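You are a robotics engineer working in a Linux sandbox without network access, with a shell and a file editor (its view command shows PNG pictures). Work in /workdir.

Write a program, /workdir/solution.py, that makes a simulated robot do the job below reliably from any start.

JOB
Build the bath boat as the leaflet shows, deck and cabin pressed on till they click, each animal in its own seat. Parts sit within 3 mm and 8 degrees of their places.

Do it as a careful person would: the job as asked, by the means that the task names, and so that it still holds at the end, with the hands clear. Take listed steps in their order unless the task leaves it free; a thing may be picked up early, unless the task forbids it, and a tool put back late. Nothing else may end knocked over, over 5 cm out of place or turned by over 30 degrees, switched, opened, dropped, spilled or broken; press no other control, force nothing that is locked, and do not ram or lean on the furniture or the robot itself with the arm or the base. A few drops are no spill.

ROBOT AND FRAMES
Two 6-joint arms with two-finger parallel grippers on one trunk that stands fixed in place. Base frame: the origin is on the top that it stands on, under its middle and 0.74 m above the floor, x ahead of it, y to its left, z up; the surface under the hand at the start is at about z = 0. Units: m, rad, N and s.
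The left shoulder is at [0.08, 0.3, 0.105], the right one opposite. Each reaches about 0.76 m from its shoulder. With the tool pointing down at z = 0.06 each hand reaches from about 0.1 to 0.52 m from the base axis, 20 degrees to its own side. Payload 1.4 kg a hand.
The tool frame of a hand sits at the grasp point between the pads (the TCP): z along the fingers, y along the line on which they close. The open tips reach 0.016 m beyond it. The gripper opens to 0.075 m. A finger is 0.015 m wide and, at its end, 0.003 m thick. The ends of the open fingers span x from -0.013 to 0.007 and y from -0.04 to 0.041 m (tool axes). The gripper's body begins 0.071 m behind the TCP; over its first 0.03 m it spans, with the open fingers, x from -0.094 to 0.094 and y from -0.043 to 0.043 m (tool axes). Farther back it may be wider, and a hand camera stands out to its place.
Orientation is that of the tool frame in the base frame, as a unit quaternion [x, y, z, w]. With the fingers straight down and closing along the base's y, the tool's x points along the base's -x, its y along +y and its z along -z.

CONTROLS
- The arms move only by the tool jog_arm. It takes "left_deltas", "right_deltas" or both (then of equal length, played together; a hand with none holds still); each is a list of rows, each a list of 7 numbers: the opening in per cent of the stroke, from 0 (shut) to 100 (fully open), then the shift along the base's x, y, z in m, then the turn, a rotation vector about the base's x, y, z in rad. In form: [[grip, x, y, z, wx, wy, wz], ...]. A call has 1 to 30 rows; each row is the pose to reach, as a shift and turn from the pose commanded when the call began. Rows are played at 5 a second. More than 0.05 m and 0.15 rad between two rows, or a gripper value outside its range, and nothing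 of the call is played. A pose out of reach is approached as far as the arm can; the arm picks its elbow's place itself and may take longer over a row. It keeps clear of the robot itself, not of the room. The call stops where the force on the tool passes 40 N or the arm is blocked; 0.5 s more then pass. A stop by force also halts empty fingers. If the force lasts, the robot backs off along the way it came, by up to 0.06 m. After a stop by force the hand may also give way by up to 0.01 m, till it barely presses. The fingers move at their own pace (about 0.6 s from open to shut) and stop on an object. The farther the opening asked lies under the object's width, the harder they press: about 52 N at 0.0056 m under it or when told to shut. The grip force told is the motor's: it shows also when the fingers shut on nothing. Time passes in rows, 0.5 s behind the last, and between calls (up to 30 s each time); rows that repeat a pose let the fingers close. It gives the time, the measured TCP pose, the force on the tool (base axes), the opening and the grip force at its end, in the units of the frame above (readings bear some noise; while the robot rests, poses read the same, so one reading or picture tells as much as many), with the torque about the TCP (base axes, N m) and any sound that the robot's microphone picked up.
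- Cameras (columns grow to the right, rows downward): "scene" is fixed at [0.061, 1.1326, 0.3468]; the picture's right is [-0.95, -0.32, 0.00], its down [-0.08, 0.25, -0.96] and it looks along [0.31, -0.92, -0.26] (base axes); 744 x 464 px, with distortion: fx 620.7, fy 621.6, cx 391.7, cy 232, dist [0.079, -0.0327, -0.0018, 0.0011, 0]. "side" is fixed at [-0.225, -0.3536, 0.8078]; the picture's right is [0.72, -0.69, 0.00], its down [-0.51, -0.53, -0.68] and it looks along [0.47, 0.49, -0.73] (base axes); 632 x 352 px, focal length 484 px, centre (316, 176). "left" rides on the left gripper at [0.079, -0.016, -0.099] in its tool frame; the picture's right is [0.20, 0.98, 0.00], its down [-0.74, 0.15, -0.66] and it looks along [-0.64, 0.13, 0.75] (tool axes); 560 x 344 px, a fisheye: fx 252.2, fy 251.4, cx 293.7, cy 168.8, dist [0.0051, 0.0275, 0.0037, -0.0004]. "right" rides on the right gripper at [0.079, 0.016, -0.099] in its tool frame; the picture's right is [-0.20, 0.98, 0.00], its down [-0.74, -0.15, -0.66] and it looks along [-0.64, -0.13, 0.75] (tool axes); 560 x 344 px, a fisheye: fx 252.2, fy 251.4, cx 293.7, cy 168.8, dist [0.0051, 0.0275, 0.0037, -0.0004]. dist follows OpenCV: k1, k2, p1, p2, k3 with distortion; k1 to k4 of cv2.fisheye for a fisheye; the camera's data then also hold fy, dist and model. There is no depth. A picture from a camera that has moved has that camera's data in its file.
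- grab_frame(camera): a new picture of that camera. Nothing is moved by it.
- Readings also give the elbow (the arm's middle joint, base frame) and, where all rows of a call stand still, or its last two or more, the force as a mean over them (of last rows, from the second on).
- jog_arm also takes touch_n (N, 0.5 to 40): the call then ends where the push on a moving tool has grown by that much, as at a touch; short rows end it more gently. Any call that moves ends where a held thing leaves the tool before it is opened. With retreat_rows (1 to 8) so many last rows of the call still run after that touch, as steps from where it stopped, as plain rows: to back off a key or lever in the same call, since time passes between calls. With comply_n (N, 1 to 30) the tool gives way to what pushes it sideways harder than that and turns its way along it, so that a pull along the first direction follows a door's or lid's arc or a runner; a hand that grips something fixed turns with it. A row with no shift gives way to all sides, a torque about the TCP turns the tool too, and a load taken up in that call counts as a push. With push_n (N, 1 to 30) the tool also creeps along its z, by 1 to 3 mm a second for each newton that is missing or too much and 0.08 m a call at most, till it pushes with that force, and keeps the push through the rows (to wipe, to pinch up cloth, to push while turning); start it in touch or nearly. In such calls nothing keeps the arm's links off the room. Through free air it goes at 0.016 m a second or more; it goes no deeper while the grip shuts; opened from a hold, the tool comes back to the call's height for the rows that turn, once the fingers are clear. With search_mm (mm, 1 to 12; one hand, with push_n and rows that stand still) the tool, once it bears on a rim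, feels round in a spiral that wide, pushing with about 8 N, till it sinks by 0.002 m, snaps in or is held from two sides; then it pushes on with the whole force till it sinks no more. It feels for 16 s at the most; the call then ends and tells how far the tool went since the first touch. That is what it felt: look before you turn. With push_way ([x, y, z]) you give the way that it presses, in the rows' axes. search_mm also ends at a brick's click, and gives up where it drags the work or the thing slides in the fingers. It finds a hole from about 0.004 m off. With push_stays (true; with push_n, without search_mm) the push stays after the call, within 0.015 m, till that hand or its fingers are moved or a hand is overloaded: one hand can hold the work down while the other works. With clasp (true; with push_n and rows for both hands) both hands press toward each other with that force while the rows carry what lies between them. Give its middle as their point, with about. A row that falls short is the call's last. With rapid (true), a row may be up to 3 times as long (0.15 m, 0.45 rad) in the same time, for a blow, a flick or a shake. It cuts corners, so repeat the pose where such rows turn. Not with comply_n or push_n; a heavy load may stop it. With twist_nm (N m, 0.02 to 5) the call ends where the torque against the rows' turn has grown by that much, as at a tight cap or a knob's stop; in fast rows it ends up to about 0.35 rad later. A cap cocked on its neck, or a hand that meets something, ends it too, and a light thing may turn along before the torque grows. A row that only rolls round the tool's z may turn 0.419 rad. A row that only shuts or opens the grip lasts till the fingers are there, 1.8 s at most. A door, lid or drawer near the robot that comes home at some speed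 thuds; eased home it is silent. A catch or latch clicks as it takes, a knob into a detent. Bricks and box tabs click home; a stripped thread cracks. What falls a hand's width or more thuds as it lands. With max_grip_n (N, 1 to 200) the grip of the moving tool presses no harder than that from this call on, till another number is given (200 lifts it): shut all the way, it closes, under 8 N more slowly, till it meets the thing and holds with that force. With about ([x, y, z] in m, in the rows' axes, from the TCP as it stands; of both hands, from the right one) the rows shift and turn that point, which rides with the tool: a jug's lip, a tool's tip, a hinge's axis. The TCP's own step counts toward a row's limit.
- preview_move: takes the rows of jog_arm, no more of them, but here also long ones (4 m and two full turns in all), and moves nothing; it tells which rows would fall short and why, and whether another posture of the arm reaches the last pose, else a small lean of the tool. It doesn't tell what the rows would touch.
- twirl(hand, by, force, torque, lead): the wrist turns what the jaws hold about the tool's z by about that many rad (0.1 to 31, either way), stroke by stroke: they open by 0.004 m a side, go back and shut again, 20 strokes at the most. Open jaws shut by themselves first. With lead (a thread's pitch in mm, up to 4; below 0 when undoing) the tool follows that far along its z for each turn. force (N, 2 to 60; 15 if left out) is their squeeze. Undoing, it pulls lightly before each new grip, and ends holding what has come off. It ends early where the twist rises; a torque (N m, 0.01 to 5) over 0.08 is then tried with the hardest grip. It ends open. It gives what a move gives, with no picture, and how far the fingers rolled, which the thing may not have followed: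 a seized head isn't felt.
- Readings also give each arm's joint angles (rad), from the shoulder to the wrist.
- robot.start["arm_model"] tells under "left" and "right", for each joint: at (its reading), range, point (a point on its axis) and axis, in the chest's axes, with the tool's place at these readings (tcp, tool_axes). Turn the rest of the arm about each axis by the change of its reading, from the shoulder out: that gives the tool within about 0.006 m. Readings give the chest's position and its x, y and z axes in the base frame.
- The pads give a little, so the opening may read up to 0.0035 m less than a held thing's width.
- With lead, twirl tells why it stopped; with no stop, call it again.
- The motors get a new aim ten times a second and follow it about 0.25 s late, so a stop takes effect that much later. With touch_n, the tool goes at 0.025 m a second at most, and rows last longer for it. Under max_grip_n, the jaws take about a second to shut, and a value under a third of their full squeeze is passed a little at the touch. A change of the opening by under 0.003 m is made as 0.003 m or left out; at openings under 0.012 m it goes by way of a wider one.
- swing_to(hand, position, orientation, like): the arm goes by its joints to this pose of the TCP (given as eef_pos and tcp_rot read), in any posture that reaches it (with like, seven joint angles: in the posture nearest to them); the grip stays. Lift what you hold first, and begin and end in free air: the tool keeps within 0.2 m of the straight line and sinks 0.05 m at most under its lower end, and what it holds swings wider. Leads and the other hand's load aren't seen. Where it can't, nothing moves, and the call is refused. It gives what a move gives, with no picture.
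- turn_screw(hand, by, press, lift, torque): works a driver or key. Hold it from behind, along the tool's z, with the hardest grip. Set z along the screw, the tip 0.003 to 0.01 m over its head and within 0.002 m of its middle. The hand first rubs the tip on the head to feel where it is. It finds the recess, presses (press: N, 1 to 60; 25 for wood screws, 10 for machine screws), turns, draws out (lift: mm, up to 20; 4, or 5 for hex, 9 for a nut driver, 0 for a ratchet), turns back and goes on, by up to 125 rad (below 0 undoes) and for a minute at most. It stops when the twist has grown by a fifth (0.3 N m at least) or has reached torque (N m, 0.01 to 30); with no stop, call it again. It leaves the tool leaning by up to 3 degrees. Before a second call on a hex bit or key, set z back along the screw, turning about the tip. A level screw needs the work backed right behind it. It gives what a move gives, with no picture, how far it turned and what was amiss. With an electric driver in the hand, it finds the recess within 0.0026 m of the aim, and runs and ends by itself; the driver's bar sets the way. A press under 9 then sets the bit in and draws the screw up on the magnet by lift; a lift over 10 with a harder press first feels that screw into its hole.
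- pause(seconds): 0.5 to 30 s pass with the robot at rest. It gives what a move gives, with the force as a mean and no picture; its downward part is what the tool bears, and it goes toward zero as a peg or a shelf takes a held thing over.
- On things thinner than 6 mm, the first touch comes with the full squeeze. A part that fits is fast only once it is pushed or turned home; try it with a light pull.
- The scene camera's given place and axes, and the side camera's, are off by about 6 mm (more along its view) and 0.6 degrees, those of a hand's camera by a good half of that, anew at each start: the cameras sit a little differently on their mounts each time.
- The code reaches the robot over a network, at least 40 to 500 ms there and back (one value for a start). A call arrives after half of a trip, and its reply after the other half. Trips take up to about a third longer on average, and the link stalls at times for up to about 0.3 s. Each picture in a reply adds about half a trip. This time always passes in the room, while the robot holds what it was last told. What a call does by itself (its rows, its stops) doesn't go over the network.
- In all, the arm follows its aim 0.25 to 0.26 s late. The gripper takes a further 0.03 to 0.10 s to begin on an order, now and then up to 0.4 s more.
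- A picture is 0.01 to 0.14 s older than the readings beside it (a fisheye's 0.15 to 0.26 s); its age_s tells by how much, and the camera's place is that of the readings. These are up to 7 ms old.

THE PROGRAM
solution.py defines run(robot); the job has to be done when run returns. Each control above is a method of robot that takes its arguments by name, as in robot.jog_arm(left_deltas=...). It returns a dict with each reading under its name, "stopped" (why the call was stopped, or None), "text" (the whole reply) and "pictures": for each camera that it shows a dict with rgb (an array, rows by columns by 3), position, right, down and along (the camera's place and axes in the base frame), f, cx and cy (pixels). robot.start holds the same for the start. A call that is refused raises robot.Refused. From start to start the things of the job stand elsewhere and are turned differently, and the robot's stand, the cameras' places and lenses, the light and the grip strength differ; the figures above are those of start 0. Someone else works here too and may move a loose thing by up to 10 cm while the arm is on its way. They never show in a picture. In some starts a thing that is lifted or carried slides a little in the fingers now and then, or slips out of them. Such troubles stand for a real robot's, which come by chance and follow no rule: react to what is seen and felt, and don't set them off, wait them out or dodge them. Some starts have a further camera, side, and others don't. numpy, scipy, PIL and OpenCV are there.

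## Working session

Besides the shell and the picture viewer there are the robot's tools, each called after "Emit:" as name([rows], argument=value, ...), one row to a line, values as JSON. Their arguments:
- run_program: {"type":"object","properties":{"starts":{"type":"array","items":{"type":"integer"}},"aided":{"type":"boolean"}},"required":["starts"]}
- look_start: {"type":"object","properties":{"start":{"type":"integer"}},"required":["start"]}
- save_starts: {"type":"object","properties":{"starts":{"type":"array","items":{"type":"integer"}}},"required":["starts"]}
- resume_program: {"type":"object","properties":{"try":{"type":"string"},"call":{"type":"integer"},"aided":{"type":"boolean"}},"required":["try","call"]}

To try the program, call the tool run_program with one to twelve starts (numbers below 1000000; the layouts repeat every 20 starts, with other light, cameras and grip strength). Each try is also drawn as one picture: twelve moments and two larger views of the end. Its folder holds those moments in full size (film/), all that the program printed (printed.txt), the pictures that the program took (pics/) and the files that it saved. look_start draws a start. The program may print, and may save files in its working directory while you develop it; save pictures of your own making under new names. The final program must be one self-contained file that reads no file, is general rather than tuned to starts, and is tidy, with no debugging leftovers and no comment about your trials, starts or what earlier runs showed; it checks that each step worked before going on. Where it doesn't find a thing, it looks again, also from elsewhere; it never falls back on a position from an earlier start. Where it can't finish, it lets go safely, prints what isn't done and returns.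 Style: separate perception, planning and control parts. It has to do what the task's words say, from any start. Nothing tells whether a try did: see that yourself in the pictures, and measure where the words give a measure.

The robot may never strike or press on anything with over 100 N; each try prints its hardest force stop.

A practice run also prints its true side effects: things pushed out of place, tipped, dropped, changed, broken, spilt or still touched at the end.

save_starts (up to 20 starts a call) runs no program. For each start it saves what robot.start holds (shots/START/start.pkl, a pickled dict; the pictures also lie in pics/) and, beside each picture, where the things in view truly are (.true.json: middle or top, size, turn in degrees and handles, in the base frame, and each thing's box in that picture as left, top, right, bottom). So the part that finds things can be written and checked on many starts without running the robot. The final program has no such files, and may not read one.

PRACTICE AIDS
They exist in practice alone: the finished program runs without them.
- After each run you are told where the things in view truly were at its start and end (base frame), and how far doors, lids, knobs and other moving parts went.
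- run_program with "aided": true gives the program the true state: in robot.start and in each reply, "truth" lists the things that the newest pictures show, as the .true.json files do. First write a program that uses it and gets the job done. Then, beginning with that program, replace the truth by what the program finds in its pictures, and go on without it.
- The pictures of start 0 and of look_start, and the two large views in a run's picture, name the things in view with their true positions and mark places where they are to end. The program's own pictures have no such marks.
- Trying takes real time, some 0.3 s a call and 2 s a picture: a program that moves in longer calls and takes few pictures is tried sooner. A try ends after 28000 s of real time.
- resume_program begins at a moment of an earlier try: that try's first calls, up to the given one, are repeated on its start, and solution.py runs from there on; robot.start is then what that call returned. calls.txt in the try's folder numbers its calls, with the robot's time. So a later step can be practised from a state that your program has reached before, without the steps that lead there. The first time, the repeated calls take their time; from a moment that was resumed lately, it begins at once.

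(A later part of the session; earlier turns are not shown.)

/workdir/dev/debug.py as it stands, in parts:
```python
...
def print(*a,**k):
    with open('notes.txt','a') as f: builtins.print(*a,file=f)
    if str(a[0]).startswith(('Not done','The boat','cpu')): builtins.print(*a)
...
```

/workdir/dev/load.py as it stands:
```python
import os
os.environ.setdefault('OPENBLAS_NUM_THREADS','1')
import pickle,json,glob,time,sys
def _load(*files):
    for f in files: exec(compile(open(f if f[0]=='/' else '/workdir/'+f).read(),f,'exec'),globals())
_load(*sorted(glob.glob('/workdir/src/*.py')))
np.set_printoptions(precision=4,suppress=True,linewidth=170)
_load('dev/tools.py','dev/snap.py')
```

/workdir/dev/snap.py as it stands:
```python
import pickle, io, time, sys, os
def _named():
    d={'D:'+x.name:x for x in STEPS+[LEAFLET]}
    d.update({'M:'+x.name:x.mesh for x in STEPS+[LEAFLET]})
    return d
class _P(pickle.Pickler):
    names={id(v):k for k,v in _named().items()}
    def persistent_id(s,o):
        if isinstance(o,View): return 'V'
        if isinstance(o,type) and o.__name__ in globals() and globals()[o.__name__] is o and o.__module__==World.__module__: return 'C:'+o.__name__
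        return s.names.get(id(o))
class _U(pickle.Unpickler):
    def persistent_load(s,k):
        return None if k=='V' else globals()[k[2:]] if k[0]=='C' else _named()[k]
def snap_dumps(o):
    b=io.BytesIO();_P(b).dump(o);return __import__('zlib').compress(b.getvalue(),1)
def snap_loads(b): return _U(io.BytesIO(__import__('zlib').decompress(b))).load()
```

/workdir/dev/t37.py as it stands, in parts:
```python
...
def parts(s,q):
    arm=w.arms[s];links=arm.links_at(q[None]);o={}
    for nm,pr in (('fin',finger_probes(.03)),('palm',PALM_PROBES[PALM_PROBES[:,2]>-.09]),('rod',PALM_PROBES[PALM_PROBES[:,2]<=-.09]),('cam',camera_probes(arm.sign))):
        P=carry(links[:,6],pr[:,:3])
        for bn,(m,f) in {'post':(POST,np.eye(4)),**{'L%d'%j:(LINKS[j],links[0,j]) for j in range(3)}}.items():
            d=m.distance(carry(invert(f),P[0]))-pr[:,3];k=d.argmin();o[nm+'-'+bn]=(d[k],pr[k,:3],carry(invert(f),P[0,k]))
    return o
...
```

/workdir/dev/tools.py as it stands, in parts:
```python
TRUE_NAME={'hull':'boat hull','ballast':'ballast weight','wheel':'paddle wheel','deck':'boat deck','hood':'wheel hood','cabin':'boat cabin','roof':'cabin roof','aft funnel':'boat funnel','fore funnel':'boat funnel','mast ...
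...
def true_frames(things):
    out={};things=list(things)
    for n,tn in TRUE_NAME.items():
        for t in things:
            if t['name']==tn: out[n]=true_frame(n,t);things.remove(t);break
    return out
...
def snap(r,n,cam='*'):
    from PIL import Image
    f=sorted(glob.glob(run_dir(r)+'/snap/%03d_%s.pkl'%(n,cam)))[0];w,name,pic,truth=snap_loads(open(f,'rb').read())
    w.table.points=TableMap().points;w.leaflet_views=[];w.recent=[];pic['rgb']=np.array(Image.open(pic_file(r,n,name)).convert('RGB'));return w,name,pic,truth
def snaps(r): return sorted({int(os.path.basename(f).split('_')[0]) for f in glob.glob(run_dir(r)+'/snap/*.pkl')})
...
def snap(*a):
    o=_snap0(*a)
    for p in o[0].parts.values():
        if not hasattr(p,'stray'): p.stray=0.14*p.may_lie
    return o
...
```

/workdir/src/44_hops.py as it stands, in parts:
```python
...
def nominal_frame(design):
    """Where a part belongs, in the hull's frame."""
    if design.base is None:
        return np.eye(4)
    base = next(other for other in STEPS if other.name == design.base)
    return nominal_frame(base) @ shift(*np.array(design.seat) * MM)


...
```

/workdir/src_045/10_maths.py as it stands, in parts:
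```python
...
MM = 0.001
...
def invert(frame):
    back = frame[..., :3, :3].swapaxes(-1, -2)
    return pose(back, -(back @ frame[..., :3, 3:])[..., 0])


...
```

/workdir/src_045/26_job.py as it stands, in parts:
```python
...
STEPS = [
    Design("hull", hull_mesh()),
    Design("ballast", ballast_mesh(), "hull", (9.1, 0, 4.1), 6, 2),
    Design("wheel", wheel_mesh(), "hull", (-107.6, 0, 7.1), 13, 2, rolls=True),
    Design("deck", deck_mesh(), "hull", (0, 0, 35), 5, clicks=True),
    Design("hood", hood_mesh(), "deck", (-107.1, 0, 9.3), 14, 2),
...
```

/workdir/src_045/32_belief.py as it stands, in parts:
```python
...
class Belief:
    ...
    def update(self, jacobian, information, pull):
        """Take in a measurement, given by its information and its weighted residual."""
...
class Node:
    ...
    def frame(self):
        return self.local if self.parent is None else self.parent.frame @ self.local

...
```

Emit:
run_program(starts=[253,254,255,256,257,258], aided=true)

```text
start 253: the program ran to its end; ended at 1268 s after 513 calls; force stops 0; side effects: none; picture: runs/049_start253/film.png
truly, at the start (base frame, m): boat hull middle [0.366, 0.29, 0.02], turned -90.0 degrees; ballast weight middle [0.283, 0.324, 0.008], turned -125.0 degrees; paddle wheel middle [0.316, 0.517, 0.022], turned -106.0 degrees; wheel hood middle [0.276, -0.201, 0.008], turned -27.0 degrees; cabin roof middle [0.292, 0.636, 0.012], turned 140.0 degrees; boat funnel middle [0.447, 0.079, 0.017], turned -169.0 degrees; boat funnel middle [0.428, 0.124, 0.017], turned 81.0 degrees; flag mast middle [0.464, 0.195, 0.034], turned -58.0 degrees; toy lifebuoy middle [0.22, 0.401, 0.005], turned -35.0 degrees; toy lion middle [0.498, -0.014, 0.026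], turned 169.0 degrees; toy giraffe middle [0.202, 0.058, 0.035], turned 45.0 degrees; toy fox middle [0.302, 0.124, 0.027], turned 39.0 degrees; boat deck middle [0.477, 0.473, 0.013], turned -89.0 degrees; boat cabin middle [0.331, 0.052, 0.017], turned 99.0 degrees; boat leaflet middle [0.664, 0.271, 0.133], turned -88.0 degrees
truly, at the end (base frame, m): boat hull middle [0.351, 0.25, 0.02], turned 30.0 degrees; ballast weight middle [0.36, 0.255, 0.012], turned -150.0 degrees; paddle wheel middle [0.258, 0.195, 0.03], turned -150.0 degrees; wheel hood middle [0.258, 0.195, 0.053], turned 31.0 degrees; cabin roof middle [0.317, 0.23, 0.085], turned 30.0 degrees; boat funnel middle [0.336, 0.241, 0.102], turned -147.0 degrees; boat funnel middle [0.298, 0.219, 0.102], turned 95.0 degrees; flag mast middle [0.31, 0.226, 0.119], turned 30.0 degrees; toy lifebuoy middle [0.442, 0.303, 0.05], turned -45.0 degrees; toy lion middle [0.406, 0.282, 0.071], turned 28.0 degrees; toy giraffe middle [0.36, 0.28, 0.08], turned 29.0 degrees; toy fox middle [0.384, 0.244, 0.072], turned 31.0 degrees; boat deck middle [0.351, 0.249, 0.048], turned 30.0 degrees; boat cabin middle [0.318, 0.23, 0.062], turned -150.0 degrees
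The boat is built.
cpu 183 calls 513 rss 386

start 254: the program ran to its end; ended at 1055 s after 517 calls; force stops 0; side effects: none; picture: runs/049_start254/film.png
truly, at the start (base frame, m): boat hull middle [0.324, 0.267, 0.02], turned -81.0 degrees; ballast weight middle [0.447, 0.206, 0.008], turned 38.0 degrees; paddle wheel middle [0.276, 0.71, 0.022], turned -63.0 degrees; wheel hood middle [0.314, -0.056, 0.008], turned -119.0 degrees; cabin roof middle [0.168, 0.532, 0.012], turned 4.0 degrees; boat funnel middle [0.215, 0.174, 0.017], turned 62.0 degrees; boat funnel middle [0.604, 0.014, 0.017], turned -3.0 degrees; flag mast middle [0.207, -0.122, 0.034], turned 22.0 degrees; toy lifebuoy middle [0.284, 0.078, 0.005], turned -27.0 degrees; toy lion middle [0.434, 0.314, 0.026], turned -104.0 degrees; toy giraffe middle [0.46, 0.033, 0.035], turned -162.0 degrees; toy fox middle [0.406, 0.074, 0.027], turned -26.0 degrees; boat deck middle [0.372, 0.535, 0.013], turned -24.0 degrees; boat cabin middle [0.496, -0.1, 0.017], turned -77.0 degrees; boat leaflet middle [0.654, 0.26, 0.133], turned -94.0 degrees
truly, at the end (base frame, m): boat hull middle [0.317, 0.323, 0.02], turned -104.0 degrees; ballast weight middle [0.314, 0.313, 0.012], turned 76.0 degrees; paddle wheel middle [0.344, 0.427, 0.03], turned -104.0 degrees; wheel hood middle [0.344, 0.428, 0.053], turned -104.0 degrees; cabin roof middle [0.327, 0.36, 0.085], turned 76.0 degrees; boat funnel middle [0.322, 0.339, 0.102], turned 122.0 degrees; boat funnel middle [0.333, 0.381, 0.102], turned -15.0 degrees; flag mast middle [0.33, 0.368, 0.119], turned -104.0 degrees; toy lifebuoy middle [0.291, 0.22, 0.05], turned 1.0 degrees; toy lion middle [0.302, 0.261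, 0.071], turned -105.0 degrees; toy giraffe middle [0.332, 0.294, 0.08], turned -107.0 degrees; toy fox middle [0.291, 0.305, 0.072], turned -107.0 degrees; boat deck middle [0.317, 0.324, 0.048], turned -104.0 degrees; boat cabin middle [0.327, 0.361, 0.062], turned 76.0 degrees
The boat is built.
cpu 179 calls 517 rss 395

start 255: the program ran to its end; ended at 1081 s after 499 calls; force stops 0; side effects: none; picture: runs/049_start255/film.png
truly, at the start (base frame, m): boat hull middle [0.236, 0.209, 0.02], turned -100.0 degrees; ballast weight middle [0.326, -0.224, 0.008], turned 139.0 degrees; paddle wheel middle [0.094, 0.127, 0.022], turned 31.0 degrees; wheel hood middle [0.406, -0.042, 0.008], turned -97.0 degrees; cabin roof middle [0.232, 0.541, 0.012], turned 49.0 degrees; boat funnel middle [0.338, 0.188, 0.017], turned -129.0 degrees; boat funnel middle [0.449, 0.223, 0.017], turned 97.0 degrees; flag mast middle [0.371, -0.345, 0.034], turned -11.0 degrees; toy lifebuoy middle [0.118, 0.454, 0.005], turned 115.0 degrees; toy lion middle [0.242, -0.158, 0.026], turned 98.0 degrees; toy giraffe middle [0.204, 0.016, 0.035], turned 124.0 degrees; toy fox middle [0.103, -0.061, 0.027], turned -67.0 degrees; boat deck middle [0.484, 0.513, 0.013], turned -172.0 degrees; boat cabin middle [0.526, -0.265, 0.017], turned 40.0 degrees; boat leaflet middle [0.618, 0.114, 0.133], turned -89.0 degrees
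truly, at the end (base frame, m): boat hull middle [0.32, 0.345, 0.02], turned 135.0 degrees; ballast weight middle [0.312, 0.353, 0.012], turned 135.0 degrees; paddle wheel middle [0.396, 0.268, 0.03], turned 135.0 degrees; wheel hood middle [0.395, 0.268, 0.053], turned -45.0 degrees; cabin roof middle [0.347, 0.318, 0.085], turned -45.0 degrees; boat funnel middle [0.331, 0.333, 0.102], turned -93.0 degrees; boat funnel middle [0.362, 0.303, 0.102], turned 105.0 degrees; flag mast middle [0.352, 0.312, 0.119], turned 135.0 degrees; toy lifebuoy middle [0.245, 0.42, 0.05], turned 45.0 degrees; toy lion middle [0.275, 0.389, 0.071], turned 135.0 degrees; toy giraffe middle [0.288, 0.346, 0.08], turned 135.0 degrees; toy fox middle [0.318, 0.377, 0.072], turned 134.0 degrees; boat deck middle [0.32, 0.344, 0.048], turned 135.0 degrees; boat cabin middle [0.347, 0.318, 0.062], turned 135.0 degrees
The boat is built.
cpu 200 calls 499 rss 474

start 256: the program ran to its end; ended at 1287 s after 622 calls; force stops 0; side effects: none; picture: runs/049_start256/film.png
truly, at the start (base frame, m): boat hull middle [0.287, 0.316, 0.02], turned 129.0 degrees; ballast weight middle [0.215, 0.167, 0.008], turned 166.0 degrees; paddle wheel middle [0.505, 0.381, 0.022], turned -24.0 degrees; wheel hood middle [0.146, -0.149, 0.008], turned -58.0 degrees; cabin roof middle [0.663, 0.585, 0.012], turned 95.0 degrees; boat funnel middle [0.238, -0.015, 0.017], turned -32.0 degrees; boat funnel middle [0.348, -0.283, 0.017], turned -27.0 degrees; flag mast middle [0.036, -0.094, 0.034], turned 33.0 degrees; toy lifebuoy middle [0.573, 0.332, 0.005], turned 13.0 degrees; toy lion middle [0.43, 0.052, 0.026], turned 106.0 degrees; toy giraffe middle [0.314, 0.053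, 0.035], turned 58.0 degrees; toy fox middle [0.162, 0.231, 0.027], turned 142.0 degrees; boat deck middle [0.589, 0.186, 0.013], turned -140.0 degrees; boat cabin middle [0.334, -0.086, 0.017], turned 152.0 degrees; boat leaflet middle [0.597, -0.046, 0.133], turned -135.0 degrees
truly, at the end (base frame, m): boat hull middle [0.357, 0.394, 0.02], turned 75.0 degrees; ballast weight middle [0.36, 0.404, 0.012], turned -105.0 degrees; paddle wheel middle [0.33, 0.29, 0.03], turned 75.0 degrees; wheel hood middle [0.329, 0.29, 0.053], turned 75.0 degrees; cabin roof middle [0.347, 0.357, 0.085], turned 75.0 degrees; boat funnel middle [0.352, 0.378, 0.102], turned 9.0 degrees; boat funnel middle [0.341, 0.336, 0.102], turned -177.0 degrees; flag mast middle [0.344, 0.349, 0.119], turned 75.0 degrees; toy lifebuoy middle [0.384, 0.496, 0.05], turned 90.0 degrees; toy lion middle [0.373, 0.455, 0.071], turned 75.0 degrees; toy giraffe middle [0.342, 0.422, 0.08], turned 75.0 degrees; toy fox middle [0.385, 0.411, 0.072], turned 71.0 degrees; boat deck middle [0.357, 0.393, 0.048], turned 75.0 degrees; boat cabin middle [0.347, 0.356, 0.062], turned -105.0 degrees
The boat is built.
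cpu 246 calls 622 rss 490

start 257: the program ran to its end; ended at 1156 s after 531 calls; force stops 0; side effects: none; picture: runs/049_start257/film.png
truly, at the start (base frame, m): boat hull middle [0.429, 0.123, 0.02], turned -135.0 degrees; ballast weight middle [0.105, -0.195, 0.008], turned -145.0 degrees; paddle wheel middle [0.456, -0.011, 0.022], turned 92.0 degrees; wheel hood middle [0.271, 0.131, 0.008], turned 168.0 degrees; cabin roof middle [0.567, 0.309, 0.012], turned 52.0 degrees; boat funnel middle [0.211, -0.145, 0.017], turned 64.0 degrees; boat funnel middle [0.263, -0.166, 0.017], turned 89.0 degrees; flag mast middle [0.417, 0.231, 0.034], turned -63.0 degrees; toy lifebuoy middle [0.378, 0.31, 0.005], turned -131.0 degrees; toy lion middle [0.066, -0.074, 0.026], turned 134.0 degrees; toy giraffe middle [0.161, -0.084, 0.035], turned 44.0 degrees; toy fox middle [0.408, -0.095, 0.027], turned -78.0 degrees; boat deck middle [0.658, 0.17, 0.013], turned -133.0 degrees; boat cabin middle [0.343, -0.138, 0.017], turned 62.0 degrees; boat leaflet middle [0.612, -0.106, 0.133], turned -135.0 degrees
truly, at the end (base frame, m): boat hull middle [0.216, 0.021, 0.02], turned -30.0 degrees; ballast weight middle [0.225, 0.016, 0.012], turned -30.0 degrees; paddle wheel middle [0.123, 0.075, 0.03], turned 150.0 degrees; wheel hood middle [0.123, 0.077, 0.053], turned 150.0 degrees; cabin roof middle [0.182, 0.041, 0.085], turned -31.0 degrees; boat funnel middle [0.201, 0.03, 0.102], turned 78.0 degrees; boat funnel middle [0.163, 0.052, 0.102], turned 121.0 degrees; flag mast middle [0.175, 0.045, 0.119], turned -31.0 degrees; toy lifebuoy middle [0.307, -0.033, 0.05], turned -121.0 degrees; toy lion middle [0.27, -0.011, 0.071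], turned -31.0 degrees; toy giraffe middle [0.247, 0.027, 0.08], turned -32.0 degrees; toy fox middle [0.225, -0.009, 0.072], turned -32.0 degrees; boat deck middle [0.215, 0.022, 0.048], turned -31.0 degrees; boat cabin middle [0.182, 0.041, 0.062], turned -31.0 degrees; boat leaflet middle [0.612, -0.106, 0.133], turned -135.0 degrees
The boat is built.
cpu 204 calls 531 rss 373

start 258: the program ran to its end; ended at 1031 s after 498 calls; force stops 0; side effects: none; picture: runs/049_start258/film.png
truly, at the start (base frame, m): boat hull middle [0.318, 0.15, 0.02], turned -91.0 degrees; ballast weight middle [0.301, -0.037, 0.008], turned 45.0 degrees; paddle wheel middle [0.146, 0.153, 0.022], turned -24.0 degrees; wheel hood middle [0.256, -0.267, 0.008], turned -89.0 degrees; cabin roof middle [0.323, 0.626, 0.012], turned 154.0 degrees; boat funnel middle [0.43, 0.096, 0.017], turned 149.0 degrees; boat funnel middle [0.189, 0.046, 0.017], turned -128.0 degrees; flag mast middle [0.423, -0.018, 0.034], turned -107.0 degrees; toy lifebuoy middle [0.146, 0.581, 0.005], turned 36.0 degrees; toy lion middle [0.474, 0.201, 0.026], turned -146.0 degrees; toy giraffe middle [0.153, -0.134, 0.035], turned 144.0 degrees; toy fox middle [0.106, -0.035, 0.027], turned -49.0 degrees; boat deck middle [0.349, 0.44, 0.013], turned -24.0 degrees; boat cabin middle [0.42, -0.19, 0.017], turned -48.0 degrees; boat leaflet middle [0.61, 0.125, 0.133], turned -91.0 degrees
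truly, at the end (base frame, m): boat hull middle [0.305, 0.179, 0.02], turned 91.0 degrees; ballast weight middle [0.305, 0.19, 0.012], turned 91.0 degrees; paddle wheel middle [0.307, 0.071, 0.03], turned -89.0 degrees; wheel hood middle [0.307, 0.072, 0.053], turned -89.0 degrees; cabin roof middle [0.305, 0.141, 0.085], turned 91.0 degrees; boat funnel middle [0.305, 0.119, 0.102], turned 152.0 degrees; boat funnel middle [0.305, 0.163, 0.102], turned -93.0 degrees; flag mast middle [0.305, 0.133, 0.119], turned 92.0 degrees; toy lifebuoy middle [0.302, 0.285, 0.05], turned -44.0 degrees; toy lion middle [0.304, 0.242, 0.071], turned 91.0 degrees; toy giraffe middle [0.283, 0.202, 0.08], turned 90.0 degrees; toy fox middle [0.326, 0.203, 0.072], turned 89.0 degrees; boat deck middle [0.305, 0.178, 0.048], turned 91.0 degrees; boat cabin middle [0.306, 0.14, 0.062], turned 91.0 degrees
The boat is built.
cpu 201 calls 498 rss 413
```

```bash
cd /workdir/dev; python3 chk.py 049; cat tools.py | head -60; cat judge.py; grep -n "SEATS" -A1 ../src/22_shapes.py | head; grep -n "def deck_mesh" -A22 ../src/22_shapes.py
```

```text
049_start253 | At the lion: the fingers don't get to the lion. The boat is built. cpu 183 calls 513 rss 386
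049_start254 | The boat is built. cpu 179 calls 517 rss 395
049_start255 | At the wheel: the wheel isn't seen where it was. The boat is built. cpu 200 calls 499 rss 474
049_start256 | At the deck: the deck isn't seen where it was. At the cabin: the cabin isn't seen where it was. At the roof: the roof isn't seen where it was.x2 The boat is built. cpu 246 calls 622 rss 490
049_start257 | The boat is built. cpu 204 calls 531 rss 373
049_start258 | The boat is built. cpu 201 calls 498 rss 413
TRUE_NAME={'hull':'boat hull','ballast':'ballast weight','wheel':'paddle wheel','deck':'boat deck','hood':'wheel hood','cabin':'boat cabin','roof':'cabin roof','aft funnel':'boat funnel','fore funnel':'boat funnel','mast':'flag mast','lifebuoy':'toy lifebuoy','lion':'toy lion','giraffe':'toy giraffe','fox':'toy fox','leaflet':'boat leaflet'}
TRUE_OFF={'mast':-8.5,'lion':1,'fox':4,'giraffe':3}
def true_frame(name,t):
    R=rot_z(np.radians(t['yaw']+(90 if name=='leaflet' else 0)))
    return pose(R,np.array([*t['centre'][:2],t['centre'][2]-t['size'][2]/2])-R[:,0]*TRUE_OFF.get(name,0)*MM)
def true_frames(things):
    out={};things=list(things)
    for n,tn in TRUE_NAME.items():
        for t in things:
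            if t['name']==tn: out[n]=true_frame(n,t);things.remove(t);break
    return out
def shot_truth(i):
    T={}
    for f in glob.glob(f'/workdir/shots/{i}/pics/*.true.json'):
        for t in json.load(open(f))['things']: T[(t['name'],tuple(t['centre']))]=t
    out=true_frames([t for k,t in sorted(T.items())])
    for f in out.values(): f[2,3]=0
    return out
def shot_start(i): return pickle.load(open(f'/workdir/shots/{i}/start.pkl','rb'))
def canvas(v,scale=1):
    im=np.clip(255*(v.colour*np.array([112,130,146])/190.)**.8,0,255).astype(np.uint8)[:,:,::-1]
    return cv2.resize(im,None,fx=scale,fy=scale,interpolation=cv2.INTER_CUBIC)
def overlay(v,bodies,idx=None,scale=3):
    im=canvas(v,scale)
    for i in (range(len(bodies)) if idx is None else idx):
        e=Edges(v,bodies,i,2,most=3000);r,w,_,_=e.pull(invert(v.pose)@bodies[i][1],.8)
        for u,ww in zip(e.pixels,w/e.weights): cv2.circle(im,tuple(((u+.5)*scale*16-8).round().astype(int)),10,(0,255,0) if ww>.3 else (255,0,255),-1,cv2.LINE_AA,4)
    return im
def tile(ims,cols):
    ims=list(ims)
    while len(ims)%cols: ims.append(ims[0]*0)
    return np.vstack([np.hstack(ims[k:k+cols]) for k in range(0,len(ims),cols)])
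def show6(d): return '[%.1f %.1f %.1f | %.1f %.1f %.1f]'%(*(d[:3]/MM),*(d[3:]/DEG))
def part_errors(w,T,names=None):
    out=[]
    for n,p in w.parts.items():
        if names and n not in names: continue
        if not p.root.found: out.append(n+':--');continue
        c=[k for k in T if k.split()[-1]==n.split()[-1]]
        if not c: continue
        f=p.frame;k=min(c,key=lambda k:norm(T[k][:2,3]-f[:2,3]));tu=p.design.turns
        d=(f[:3,3]-T[k][:3,3])/MM;a=wrap((heading(f)-heading(T[k]))*tu)/tu/DEG if tu else 0
        out.append('%s(%.0f,%.0f;%.0f)'%(n.split()[-1][:4],d[0],d[1],a))
    return ' '.join(out)
def true_world(i):
    s=shot_start(i);w=World(s);T=shot_truth(i)
    for n,f in T.items():
        t=w.leaflet if n=='leaflet' else w.parts[n];t.put(None,f,lying(1,1));t.found=True
    pts=np.array([f[:2,3] for n,f in T.items()]+[(0.06,.3),(0.06,-.3),(0,0)])
    pts=(pts[:,None]+rot_z(np.arange(8)*np.pi/4)[:,:2,0]*.08).reshape(-1,2)
    w.table.sides=ConvexHull(pts).equations
    return w
def hop_text(w,p,h):
    if h is None: return 'NONE'
    g=grasps_of(p.design);t=p.frame@g.tools[h.pick]
    return '%s w%.0f tilt%.0f r%.2f c%.1f%s'%(h.arm.side[0],g.widths[h.pick]/MM,np.degrees(np.arccos(-t[2,2])),norm(t[:2,3]-h.arm.foot[:2,3]),h.cost,'' if h.site is None else ' via(%.2f,%.2f)'%tuple(h.site[:2,3]))
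def run_dir(r): return sorted(glob.glob('/workdir/runs/%s*'%r))[0]
def snap(r,n,cam='*'):
    from PIL import Image
    f=sorted(glob.glob(run_dir(r)+'/snap/%03d_%s.pkl'%(n,cam)))[0];w,name,pic,truth=snap_loads(open(f,'rb').read())
# judge.py < text : end poses against the hull; each line "START: <the 'truly, at the end' list>"
import re,sys,math
W={'ballast weight':(10,0,12,180),'paddle wheel':(-107.5,0,30,180),'wheel hood':(-107,0,53,180),'cabin roof':(-38,0,85,180),
   'flag mast':(-46.5,0,119,360),'toy lifebuoy':(106.5,0,50,0),'toy lion':(63.5,0,71,360),'toy giraffe':(24.5,21.5,80,360),
   'toy fox':(25,-21.5,72,360),'boat deck':(0,0,48,360),'boat cabin':(-38,0,62,180),'boat funnel':(-38,0,102,0)}
for line in sys.stdin:
    if ':' not in line: continue
    tag,rest=line.split(':',1)
    T=[(m[0].strip(),[1e3*float(v) for v in m[1].split(',')],float(m[2])) for m in re.findall(r'([a-z ]+) middle \[([^\]]+)\], turned (-?[\d.]+)',rest)]
    h=next(t for t in T if t[0]=='boat hull'); c,s=math.cos(math.radians(h[2])),math.sin(math.radians(h[2]))
    worst=[];seen=[]
    for n,p,a in T:
        if n not in W: continue
        dx,dy=p[0]-h[1][0],p[1]-h[1][1]; x,y=c*dx+s*dy,-s*dx+c*dy; w=W[n]
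        wx=w[0]+(math.copysign(22,x-w[0]) if n=='boat funnel' else 0)
        e=math.dist((x,y,p[2]),(wx,w[1],w[2])); t=abs((a-h[2]+w[3]/2)%w[3]-w[3]/2) if w[3] else 0
        worst.append((e,t,n));seen.append(n)
    a=max(worst);b=max(worst,key=lambda w:w[1])
    print(tag,'n=%d'%len(seen),'missing',set(W)-set(seen),'worst %.1f mm (%s), %.0f deg (%s)'%(a[0],a[2],b[1],b[2]))
5:SEATS = {"lion": (64.1, 0), "giraffe": (22.1, 21.5), "fox": (22.1, -21.5)}
6-BOTH = (1, -1)
--
30:                + [lathe(seat, WHITE, (x, y, 0), 24, True) for x, y in SEATS.values()],
31-                vague=[prism(inset(mirrored([(-78.9, 45.8)] + side), 5), 0, 5, WHITE)])
23:def deck_mesh():
24-    side = [(25, 45.9), (48, 44.6), (68, 42), (88, 37.1), (107, 29.1), (122, 19.4), (132.9, 7.1)]
25-    seat = [(15.3, 9.3), (15.3, 16), (12.6, 16), (12.6, 9.3)]
26-    return Mesh([prism(mirrored([(-78.9, 34.1), (-133, 34.1), (-133, 45.8)] + side), 5, 9.3, WHITE),
27-                 prism(centred(51.6, 39.4, -38.2), 9.3, 19.2, WHITE),
28-                 lathe([(4.8, 9.3), (4.8, 25.3)], WHITE, (107, 0, 0), 16)]
29-                + [lathe([(2.9, 9.3), (2.9, 23.2)], WHITE, (-107.1, s * 40, 0), 12) for s in BOTH]
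30-                + [lathe(seat, WHITE, (x, y, 0), 24, True) for x, y in SEATS.values()],
31-                vague=[prism(inset(mirrored([(-78.9, 45.8)] + side), 5), 0, 5, WHITE)])
32-
33-
34-def ballast_mesh():
35-    outline = centred(43.2, 17)
36-    return Mesh([loft([at_height(outline, 0), at_height(outline, 15.8)], np.array([[MIRROR, MIRROR, STEEL]]).T)])
37-
38-
39-def wheel_mesh():
40-    half = [(2.9, 44.6), (2.9, 36.8), (5.9, 36.8), (5.9, 21), (22.8, 21), (22.8, 18)]
41-    ends = [lathe([(r, s * y) for r, y in half], YELLOW, sides=28) for s in BOTH]
42-    paddles = lathe([(20, -18), (20, 18)], YELLOW)
43-    return Mesh([upended(end, (0, 0, 22.5)) for end in ends], [upended(paddles, (0, 0, 22.5))])
44-
45-
```

```bash
cd /workdir/dev; cat > t108.py <<'EOF'
from load import *
import collections
D=collections.defaultdict(list)
for d in sorted(sum((glob.glob('/workdir/runs/%s_start*'%b) for b in sys.argv[1:]),[])):
    r=os.path.basename(d);ns=snaps(r);T={};S={}
    for n in ns[-4:]:
        w,cam,pic,truth=snap(r,n);T.update(true_frames(truth or []));S.update({t['name']:t for t in truth or []})
    if 'hull' not in T: continue
    for name,p in w.parts.items():
        if name in T and p.design.base and 'funnel' not in name:
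            e=invert(T['hull']@nominal_frame(p.design))@T[name];b=invert(w.parts['hull'].frame@nominal_frame(p.design))@p.frame
            D[name].append(np.r_[e[:3,3]/MM,b[:3,3]/MM,np.array(S[TRUE_NAME[name]]['size'])/MM])
for k,a in D.items():
    a=np.array(a);print(k,len(a),'true',a[:,:3].mean(0).round(1),'sd',a[:,:3].std(0).round(1),'believed',a[:,3:6].mean(0).round(1),'size',a[:,6:].mean(0).round(1))
EOF
python3 t108.py 043 044 045 046 047 048 049; python3 - <<'EOF'
from load import *
for d in STEPS[-3:]: c=d.mesh.corners;print(d.name,(c.min(0)/MM).round(1),(c.max(0)/MM).round(1))
EOF
```

```text
ballast 41 true [ 1.3 -0.1 -0.1] sd [0.5 0.5 0. ] believed [ 0.6 -0.1  0.2] size [44. 18. 16.]
wheel 41 true [ 0.1 -0.1  0.9] sd [0.5 0.8 0. ] believed [ 0.1 -0.   0.5] size [44. 90. 44.]
deck 41 true [-0.5  0.   0. ] sd [0.5 0.4 0. ] believed [-0.3 -0.1  0.3] size [266.  92.  26.]
hood 41 true [-0.2 -0.2  0.7] sd [0.6 0.9 0. ] believed [-0.1 -0.2  0.5] size [52. 92. 16.]
cabin 41 true [-0.4 -0.1  0.7] sd [0.5 0.4 0. ] believed [-0.1 -0.1  1.1] size [60. 48. 34.]
roof 41 true [-0.5 -0.   1.9] sd [0.5 0.6 0. ] believed [-0.3 -0.1  2.1] size [68. 54. 24.]
mast 41 true [-0.1 -0.1  3.1] sd [0.7 0.7 0. ] believed [-0.5  0.1  3.2] size [34. 17. 68.]
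lifebuoy 41 true [-0.8  0.3  0.7] sd [0.5 0.9 0. ] believed [-0.7  0.1  0.5] size [32. 30. 10.]
lion 41 true [-1.8  0.3  0.7] sd [0.5 0.6 0. ] believed [-0.3  0.3  0.9] size [24. 32. 52.]
giraffe 41 true [-1.4 -0.1  0.7] sd [0.5 0.6 0. ] believed [-0.4 -0.2  0.9] size [29. 24. 70.]
fox 41 true [-1.7  0.1  0.2] sd [0.6 0.5 0. ] believed [-0.7 -0.   0.9] size [30. 24. 55.]
lion [-12.  -17.5   0. ] [14.7 17.5 53.2]
giraffe [-12.  -16.6   0. ] [16.8 16.6 72.1]
fox [-12. -12.   0.] [19.8 12.  54.7]
```

```bash
cd /workdir/dev; sed -i "s/TRUE_OFF={'mast':-8.5,'lion':1,'fox':4,'giraffe':3}/TRUE_OFF={'mast':-8.5,'lion':0,'fox':3,'giraffe':2.5}/" tools.py; python3 build.py final; python3 lint.py; cat build.py; sed -n 1,60p ../solution.py; grep -n "note(\|show6\|traceback\|__import__\|pickle\|open(\|truth\|hop_text" ../solution.py
```

```text
3384 lines
[]
import glob,sys,re
src='\n\n'.join(open(f).read().strip('\n')+'\n' for f in sorted(glob.glob('/workdir/src/*.py')))
if 'final' in sys.argv:
    src=re.sub(r'(?m)^ +note\(.*\n','',src)
    assert not re.search(r'\b(note|show6|hop_text|open)\(',src);compile(src,'solution.py','exec')
else:
    src="import os\nos.environ.setdefault('OPENBLAS_NUM_THREADS','1')\n"+src+'\n'+''.join(open('/workdir/dev/'+f).read() for f in ['tools.py','snap.py']+[a for a in sys.argv[1:]]+['debug.py'])
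open('/workdir/solution.py','w').write(src);print(len(src.splitlines()),'lines')
"""Builds the bath boat as its leaflet shows.

Models      meshes of the parts and of the robot, the arms' kinematics and the leaflet's steps.
Perception  finds the parts by their paints and fits their edges in each picture. One Kalman filter
            holds the parts' poses together with the errors of the arms and of the cameras.
Planning    chooses where to look, where to build, which hand takes which part how, and by which path.
Control     drives the soft joints, and picks, seats and presses parts, checking each by sight or sound.
The job     goes through the steps in order, and takes up again whatever goes wrong.
"""

import contextlib
import dataclasses
import functools
import itertools
import math
import re

import cv2
import numpy as np
from scipy import ndimage
from scipy.linalg import block_diag
from scipy.sparse.csgraph import dijkstra
from scipy.spatial import ConvexHull, cKDTree
from scipy.spatial.transform import Rotation


# ======================================================================================
# Poses
# ======================================================================================

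MM = 0.001
DEG = math.pi / 180
UP = np.array([0.0, 0.0, 1.0])
DOWN = np.diag([-1.0, 1.0, -1.0])


def rot_about(axis, angle):
    i, j = (axis + 1) % 3, (axis + 2) % 3
    result = np.zeros(np.shape(angle) + (3, 3))
    result[..., axis, axis] = 1
    result[..., i, i] = result[..., j, j] = np.cos(angle)
    result[..., j, i] = np.sin(angle)
    result[..., i, j] = -result[..., j, i]
    return result


rot_x, rot_y, rot_z = (functools.partial(rot_about, axis) for axis in range(3))


def rot_exp(vector):
    return Rotation.from_rotvec(np.array(vector, float)).as_matrix()


def rot_log(matrix):
    return Rotation.from_matrix(matrix).as_rotvec()


def pose(rotation=None, position=(0, 0, 0)):
    """One frame, or a stack of them."""
    rotation = np.eye(3) if rotation is None else rotation
```

```bash
cd /workdir; grep -n "#" solution.py | grep -v "# ====" | cut -c1-150 | sed 's/  */ /g' | head -150
```

```text
28:# Poses
150:# Models: meshes
280: self.mirrors = MIRROR in self.paints # then whichever face is up counts as its top
425:# Models: the toy's parts, in mm; x points to the bow and z = 0 is a part's underside
540:# Models: the robot
553:FINGER_SECTIONS = [ # z, front and back x, inner and outer y at the front, inner y at the back
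576:FOOT_SPACE = Mesh([], [prism(centred(60, 210), -110, -59, BLACK)]) # the robot keeps its hands out of it
650:# Models: the job
662: base: str = None # the part that takes it
663: seat: tuple = (0, 0, 0) # where it sits on that part
664: entry: float = 0 # how far over its seat it meets that part, if it is out of line
665: turns: int = 1 # in how many ways it can be turned in its seat
667: rolls: bool = False # whether it is a wheel on an axle along its y
696:# Models: the paints, relative to the colour of the table
699:PAINTS = np.array([ # mean and spread of the three colour features, and their correlations
700: (0.001, 0.000, -0.12, 0.007, 0.005, 0.21, 0.00, 0.00, 0.00), # table
701: (0.445, -0.023, -0.93, 0.105, 0.016, 0.30, -0.65, -0.15, -0.10), # red
702: (0.049, -0.038, 0.10, 0.009, 0.007, 0.25, -0.35, 0.00, 0.10), # white
703: (0.140, -0.242, -0.45, 0.024, 0.046, 0.33, -0.80, -0.40, 0.45), # yellow
704: (0.112, -0.230, -0.28, 0.014, 0.030, 0.28, -0.55, 0.00, 0.10), # lemon
705: (0.169, -0.197, -0.43, 0.017, 0.024, 0.27, -0.65, 0.30, -0.15), # ochre
706: (0.290, -0.104, -0.78, 0.040, 0.028, 0.28, -0.50, 0.00, 0.20), # brown
707: (0.330, -0.117, -0.50, 0.055, 0.024, 0.31, -0.20, -0.30, -0.20), # orange
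708: (-0.195, -0.250, -0.58, 0.038, 0.040, 0.28, 0.85, 0.30, 0.10), # green
709: (-0.124, 0.192, -0.98, 0.035, 0.046, 0.37, -0.80, 0.40, -0.50), # blue
710: (0.115, 0.170, -0.95, 0.032, 0.052, 0.52, 0.25, 0.00, -0.20), # purple
711: (0.035, -0.015, -1.35, 0.038, 0.017, 0.38, -0.10, -0.20, 0.00), # black
712: (0.036, -0.026, -0.08, 0.012, 0.008, 0.38, -0.50, 0.00, 0.00), # steel
713: (-0.015, 0.003, -0.25, 0.016, 0.010, 0.26, -0.20, 0.10, -0.10), # glass
714: (0.052, -0.045, 0.05, 0.016, 0.014, 0.30, -0.35, 0.00, 0.10), # printed paper
715: (0.020, -0.005, -0.55, 0.100, 0.050, 0.40, 0.00, 0.00, 0.00), # steel that mirrors the ground
716: (0.100, -0.024, -0.25, 0.045, 0.008, 0.38, 0.00, 0.00, 0.00), # steel that mirrors some of the hull
721:ANY_COLOUR = 12.0 # the likelihood of a colour that belongs to none of the paints
722:LENS_CIRCLE = 292 # px; a fisheye picture is black beyond it
726:# Perception: pictures, colours and edges
926:# Perception: what is believed about the robot and the things
1036: self.held, self.grip = None, 0.0 # the part between the fingers, and their opening on it
1037: self.balks = [] # postures beyond which it would not go
1087:# Perception: fitting a model to a picture
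1285:# Perception: finding things that are not yet known
1289:WALL_GAP = 0.135 # from the middle of the leaflet to the wall that it stands before
1508: self.known = np.array([(x, 0.33 * sign) for x in (0.03, 0.1) for sign in BOTH] + [(0, 0)]) # what it bears
1528:# Perception: the world as the cameras show it
1531:MOUNT_DOUBT = spread(3.5, 0.35) # how far a hand's camera may sit from its given place
1595: self.touched = False # whether a hand, or what it holds, may be moving it
1596: self.stray = 0.0 # how far from its last place it is sought lying anyhow, if it is lost
1597: self.dislike = dict.fromkeys(SIDES, 0.0) # for each arm and grasp, how badly it and its like have done
1598: self.taken_from = np.eye(4) # where it was last picked up
1599: self.denials = 0 # how many pictures in a row have spoken against it
1600: self.repeats = 0 # how many pictures have shown it sitting in the fingers as it does now
1605: self.turn_views = np.zeros((1, 3)) # whence its turns were compared, scaled by sharpness
1709: self.leaflet_views, self.recent = [], [] # the latest backdrops, while something is sought
1812: self.fits = {} # the things that the picture bears out
1813: self.denied = [] # the things that should show well, and don't
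1814: self.rough = {} # where things roughly show, in the camera's frame
1897: gain = 0.06 if thing.mesh.mirrors else -0.02 # what a mirror shows is easily taken for its edges
2011:# Planning: clearance and paths
2035:TIGHT, AMPLE = 1 * MM, 4 * MM # the least gap that a hand may leave, and one that is enough
2036:JOINT_PACE = np.array([0.4, 0.4, 0.3, 0.2, 0.17, 0.08]) # about how far (m) each joint moves the hand
2193:# Planning: grasps
2201: at: tuple # the point between the pads
2203: ways: tuple # the headings (degrees) of the line along which the fingers may close
2204: depths: tuple # how far the fingertips may go past that point, the best first
2206: seats: bool = True # whether it is fit to put the part into its seat
2236:SLEWS = {"mast": (-14, 0, 14)} # a flag needs room on both sides: a touch would turn its mast
2237:LEANS = [*range(-180, 180, 10), -65, -55, -45, 45, 55] # degrees about the line of closing
2238:PICK_SLACK, RELEASE_SLACK = 0.011, 0.005 # how much wider than a part the fingers open
2307:# Planning: how a part gets to its seat
2310:LIFT = 0.012 # how far a part is raised from the table, or stays above its entry, in transit
2311:STANDOFF = 0.012 # how far from a part the fingertips wait
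2343: cost += 20 * np.maximum(0.75 - joints[..., 2], 0) # a nearly straight arm neither steers nor feels well
2359: self.gone, self.added = world.group(part), [] # things to think away, and bodies to think there
2416: site: np.ndarray # where the part is put on the table, or None for its seat
2620:# Planning: where to look and where to wait
2623:SAFE_HEIGHT = 0.1 # a hand above this clears every loose part, known or not
2662: self.eyes = [] # whence the pictures were taken
2712:# Control: the motors
2724:MISHAPS = (Setback, ValueError, IndexError, RuntimeError, cv2.error) # with what a poor picture can lead to
2730: FRICTION = np.array([5.4, 7.6, 11.5, 1, 3.5, 9.3]) / 1000 # how far a joint trails its command
2731: LOAD_FRICTION = np.array([0, 1.36, 0, 6.5, 6.2, 0]) / 1000 # and how much more for each N m on it
2732: SAG = np.array([0, -2, -1.7, -8.5, 7.5, 0]) / 1000 # how far it trails whichever way it runs
2733: STIFFNESS = np.array([80, 80, 80, 10, 10, 10]) # N m / rad
2734: RUN_UP = np.array([9, 20, 18, 18, 12, 9]) / 1000 # how far a joint must run to stop as expected
2735: TOUCH = 13 # N; an upward force on an open hand that friction doesn't account for
2741: self.ways = {side: np.zeros(6) for side in SIDES} # the way in which each joint is driven
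2742: self.runs = {side: np.ones(6) for side in SIDES} # the same in the last approach
2743: self.sags = dict.fromkeys(SIDES, self.SAG) # as learnt in this posture
2744: self.practice = dict.fromkeys(SIDES, 0) # from how many approaches
2909:# Control: looking, picking and placing
3101: self.aside = np.zeros(2) # a deliberate offset, to feel for the way in
3194:# The job
3201: PATIENCE = 24 # how many setbacks one step may have
3202: SUSPICION = 6 # after so many, a part may not lie as believed
3210: self.hop, self.streak = None, 0 # the hop under way, and the setbacks since one went well
```

```bash
cd /workdir; cp solution.py final_050.py; rm -rf src_050; cp -r src src_050; md5sum solution.py
```

```text
65a3b6ae2f2a283fd2d48b0c2a4f67c3  solution.py
```

Emit:
run_program(starts=[300,301,302,303,304], aided=false)

```text
start 300: the program ran to its end; ended at 908 s after 464 calls; force stops 0; side effects: none; picture: runs/050_start300/film.png
truly, at the start (base frame, m): boat hull middle [0.333, 0.373, 0.02], turned 91.0 degrees; ballast weight middle [0.497, 0.14, 0.008], turned 137.0 degrees; paddle wheel middle [0.303, 0.645, 0.022], turned -134.0 degrees; wheel hood middle [0.299, -0.211, 0.008], turned 70.0 degrees; cabin roof middle [0.13, 0.501, 0.012], turned -113.0 degrees; boat funnel middle [0.415, 0.322, 0.017], turned -146.0 degrees; boat funnel middle [0.244, 0.216, 0.017], turned 137.0 degrees; flag mast middle [0.14, 0.248, 0.034], turned 21.0 degrees; toy lifebuoy middle [0.445, 0.228, 0.005], turned 14.0 degrees; toy lion middle [0.367, 0.022, 0.026], turned 24.0 degrees; toy giraffe middle [0.371, 0.17, 0.035], turned -10.0 degrees; toy fox middle [0.434, -0.014, 0.027], turned 153.0 degrees; boat deck middle [0.476, 0.501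, 0.013], turned -92.0 degrees; boat cabin middle [0.462, -0.08, 0.017], turned 89.0 degrees; boat leaflet middle [0.66, 0.348, 0.133], turned -90.0 degrees
truly, at the end (base frame, m): boat hull middle [0.226, 0.024, 0.02], turned 62.0 degrees; ballast weight middle [0.23, 0.033, 0.012], turned 62.0 degrees; paddle wheel middle [0.175, -0.072, 0.03], turned 62.0 degrees; wheel hood middle [0.175, -0.071, 0.053], turned -118.0 degrees; cabin roof middle [0.207, -0.01, 0.085], turned 61.0 degrees; boat funnel middle [0.197, -0.029, 0.102], turned 151.0 degrees; boat funnel middle [0.218, 0.009, 0.102], turned 97.0 degrees; flag mast middle [0.203, -0.017, 0.119], turned 62.0 degrees; toy lifebuoy middle [0.276, 0.117, 0.05], turned -13.0 degrees; toy lion middle [0.256, 0.08, 0.071], turned 61.0 degrees; toy giraffe middle [0.218, 0.055, 0.08], turned 62.0 degrees; toy fox middle [0.256, 0.035, 0.072], turned 60.0 degrees; boat deck middle [0.226, 0.023, 0.048], turned 62.0 degrees; boat cabin middle [0.208, -0.01, 0.062], turned 62.0 degrees
At the fox: the fox doesn't sit right.
The boat is built.

start 301: the program ran to its end; ended at 1268 s after 535 calls; force stops 0; side effects: none; picture: runs/050_start301/film.png
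truly, at the start (base frame, m): boat hull middle [0.331, -0.112, 0.02], turned -45.0 degrees; ballast weight middle [0.529, -0.089, 0.008], turned -106.0 degrees; paddle wheel middle [0.109, -0.049, 0.022], turned -33.0 degrees; wheel hood middle [0.506, -0.292, 0.008], turned 61.0 degrees; cabin roof middle [0.124, -0.171, 0.012], turned 108.0 degrees; boat funnel middle [0.701, -0.123, 0.017], turned -94.0 degrees; boat funnel middle [0.536, -0.205, 0.017], turned 84.0 degrees; flag mast middle [0.243, -0.144, 0.034], turned -120.0 degrees; toy lifebuoy middle [0.194, -0.229, 0.005], turned 129.0 degrees; toy lion middle [0.613, -0.288, 0.026], turned -46.0 degrees; toy giraffe middle [0.428, -0.094, 0.035], turned 112.0 degrees; toy fox middle [0.299, -0.282, 0.027], turned -2.0 degrees; boat deck middle [0.278, 0.119, 0.013], turned -44.0 degrees; boat cabin middle [0.484, -0.434, 0.017], turned -104.0 degrees; boat leaflet middle [0.559, 0.094, 0.133], turned -46.0 degrees
truly, at the end (base frame, m): boat hull middle [0.245, -0.023, 0.02], turned -44.0 degrees; ballast weight middle [0.253, -0.029, 0.012], turned -44.0 degrees; paddle wheel middle [0.168, 0.053, 0.03], turned -45.0 degrees; wheel hood middle [0.169, 0.053, 0.053], turned 136.0 degrees; cabin roof middle [0.218, 0.005, 0.085], turned 135.0 degrees; boat funnel middle [0.234, -0.011, 0.102], turned -76.0 degrees; boat funnel middle [0.202, 0.02, 0.102], turned 145.0 degrees; flag mast middle [0.212, 0.01, 0.119], turned -44.0 degrees; toy lifebuoy middle [0.321, -0.097, 0.05], turned 166.0 degrees; toy lion middle [0.291, -0.067, 0.071], turned -43.0 degrees; toy giraffe middle [0.278, -0.024, 0.08], turned -45.0 degrees; toy fox middle [0.247, -0.055, 0.072], turned -45.0 degrees; boat deck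 middle [0.245, -0.022, 0.048], turned -44.0 degrees; boat cabin middle [0.218, 0.004, 0.062], turned 135.0 degrees
At the cabin: the cabin isn't seen where it was.
The boat is built.

start 302: the program ran to its end; ended at 958 s after 450 calls; force stops 0; side effects: none; picture: runs/050_start302/film.png
truly, at the start (base frame, m): boat hull middle [0.404, 0.106, 0.02], turned -137.0 degrees; ballast weight middle [0.405, -0.226, 0.008], turned 57.0 degrees; paddle wheel middle [0.553, 0.272, 0.022], turned -70.0 degrees; wheel hood middle [0.167, -0.088, 0.008], turned -40.0 degrees; cabin roof middle [0.336, 0.412, 0.012], turned 22.0 degrees; boat funnel middle [0.263, 0.24, 0.017], turned -4.0 degrees; boat funnel middle [0.33, -0.263, 0.017], turned -159.0 degrees; flag mast middle [0.344, 0.196, 0.034], turned -164.0 degrees; toy lifebuoy middle [0.383, 0.34, 0.005], turned 139.0 degrees; toy lion middle [0.166, 0.098, 0.026], turned -119.0 degrees; toy giraffe middle [0.207, -0.004, 0.035], turned 135.0 degrees; toy fox middle [0.186, 0.155, 0.027], turned 176.0 degrees; boat deck middle [0.627, 0.15, 0.013], turned -134.0 degrees; boat cabin middle [0.438, -0.062, 0.017], turned 83.0 degrees; boat leaflet middle [0.658, -0.078, 0.133], turned -133.0 degrees
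truly, at the end (base frame, m): boat hull middle [0.32, -0.047, 0.02], turned 75.0 degrees; ballast weight middle [0.323, -0.036, 0.012], turned 75.0 degrees; paddle wheel middle [0.292, -0.151, 0.03], turned -105.0 degrees; wheel hood middle [0.291, -0.151, 0.053], turned -105.0 degrees; cabin roof middle [0.31, -0.083, 0.085], turned -105.0 degrees; boat funnel middle [0.315, -0.062, 0.102], turned -52.0 degrees; boat funnel middle [0.304, -0.105, 0.102], turned -126.0 degrees; flag mast middle [0.308, -0.091, 0.119], turned 74.0 degrees; toy lifebuoy middle [0.347, 0.056, 0.05], turned 135.0 degrees; toy lion middle [0.336, 0.015, 0.071], turned 76.0 degrees; toy giraffe middle [0.305, -0.018, 0.08], turned 74.0 degrees; toy fox middle [0.347, -0.028, 0.072], turned 72.0 degrees; boat deck middle [0.32, -0.047, 0.048], turned 75.0 degrees; boat cabin middle [0.31, -0.084, 0.062], turned 75.0 degrees
The boat is built.

start 303: the program ran to its end; ended at 813 s after 433 calls; force stops 0; side effects: none; picture: runs/050_start303/film.png
truly, at the start (base frame, m): boat hull middle [0.394, 0.159, 0.02], turned -135.0 degrees; ballast weight middle [0.337, -0.009, 0.008], turned 22.0 degrees; paddle wheel middle [0.412, 0.343, 0.022], turned 143.0 degrees; wheel hood middle [0.216, -0.045, 0.008], turned 22.0 degrees; cabin roof middle [0.303, 0.27, 0.012], turned 108.0 degrees; boat funnel middle [0.464, 0.008, 0.017], turned -88.0 degrees; boat funnel middle [0.421, 0.031, 0.017], turned 15.0 degrees; flag mast middle [0.217, 0.111, 0.034], turned -112.0 degrees; toy lifebuoy middle [0.589, 0.392, 0.005], turned -26.0 degrees; toy lion middle [0.029, -0.161, 0.026], turned -112.0 degrees; toy giraffe middle [0.288, -0.158, 0.035], turned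 -113.0 degrees; toy fox middle [0.23, 0.232, 0.027], turned -176.0 degrees; boat deck middle [0.613, 0.209, 0.013], turned -135.0 degrees; boat cabin middle [0.125, 0.1, 0.017], turned 1.0 degrees; boat leaflet middle [0.601, -0.033, 0.133], turned -135.0 degrees
truly, at the end (base frame, m): boat hull middle [0.399, 0.153, 0.02], turned -135.0 degrees; ballast weight middle [0.391, 0.145, 0.012], turned 45.0 degrees; paddle wheel middle [0.474, 0.229, 0.03], turned -135.0 degrees; wheel hood middle [0.474, 0.229, 0.053], turned 45.0 degrees; cabin roof middle [0.425, 0.18, 0.085], turned -135.0 degrees; boat funnel middle [0.41, 0.165, 0.102], turned -77.0 degrees; boat funnel middle [0.441, 0.196, 0.102], turned 37.0 degrees; flag mast middle [0.431, 0.186, 0.119], turned -135.0 degrees; toy lifebuoy middle [0.324, 0.078, 0.05], turned -75.0 degrees; toy lion middle [0.354, 0.107, 0.071], turned -135.0 degrees; toy giraffe middle [0.397, 0.12, 0.08], turned -137.0 degrees; toy fox middle [0.366, 0.15, 0.072], turned -132.0 degrees; boat deck middle [0.399, 0.153, 0.048], turned -135.0 degrees; boat cabin middle [0.426, 0.18, 0.062], turned 45.0 degrees
The boat is built.

start 304: the program ran to its end; ended at 1427 s after 616 calls; force stops 0; side effects: none; picture: runs/050_start304/film.png
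truly, at the start (base frame, m): boat hull middle [0.377, 0.138, 0.02], turned -131.0 degrees; ballast weight middle [0.254, 0.252, 0.008], turned -139.0 degrees; paddle wheel middle [0.537, 0.391, 0.022], turned -84.0 degrees; wheel hood middle [0.204, 0.028, 0.008], turned 59.0 degrees; cabin roof middle [0.344, 0.403, 0.012], turned 134.0 degrees; boat funnel middle [0.263, 0.189, 0.017], turned 62.0 degrees; boat funnel middle [0.105, -0.124, 0.017], turned 48.0 degrees; flag mast middle [0.447, 0.308, 0.034], turned -141.0 degrees; toy lifebuoy middle [0.37, 0.322, 0.005], turned 106.0 degrees; toy lion middle [0.311, -0.195, 0.026], turned -113.0 degrees; toy giraffe middle [0.087, 0.108, 0.035], turned 62.0 degrees; toy fox middle [0.257, -0.132, 0.027], turned -19.0 degrees; boat deck middle [0.613, 0.209, 0.013], turned -135.0 degrees; boat cabin middle [0.29, -0.062, 0.017], turned -153.0 degrees; boat leaflet middle [0.612, -0.02, 0.133], turned -135.0 degrees
truly, at the end (base frame, m): boat hull middle [0.367, 0.15, 0.02], turned 91.0 degrees; paddle wheel middle [0.368, 0.043, 0.03], turned 91.0 degrees; wheel hood middle [0.368, 0.043, 0.053], turned 91.0 degrees; cabin roof middle [0.367, 0.112, 0.085], turned 91.0 degrees; boat funnel middle [0.366, 0.134, 0.102], turned 65.0 degrees; boat funnel middle [0.367, 0.089, 0.102], turned 104.0 degrees; flag mast middle [0.367, 0.104, 0.119], turned 91.0 degrees; toy lifebuoy middle [0.364, 0.256, 0.05], turned 76.0 degrees; toy lion middle [0.365, 0.213, 0.071], turned 92.0 degrees; toy giraffe middle [0.345, 0.173, 0.08], turned 92.0 degrees; toy fox middle [0.387, 0.174, 0.072], turned 92.0 degrees; boat deck middle [0.367, 0.149, 0.048], turned 91.0 degrees; boat cabin middle [0.367, 0.111, 0.062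], turned 91.0 degrees
At the wheel: the wheel isn't seen where it was.
At the fox: the fox has slipped out.
At the fox: the fox lies otherwise than planned for.
The boat is built.
```

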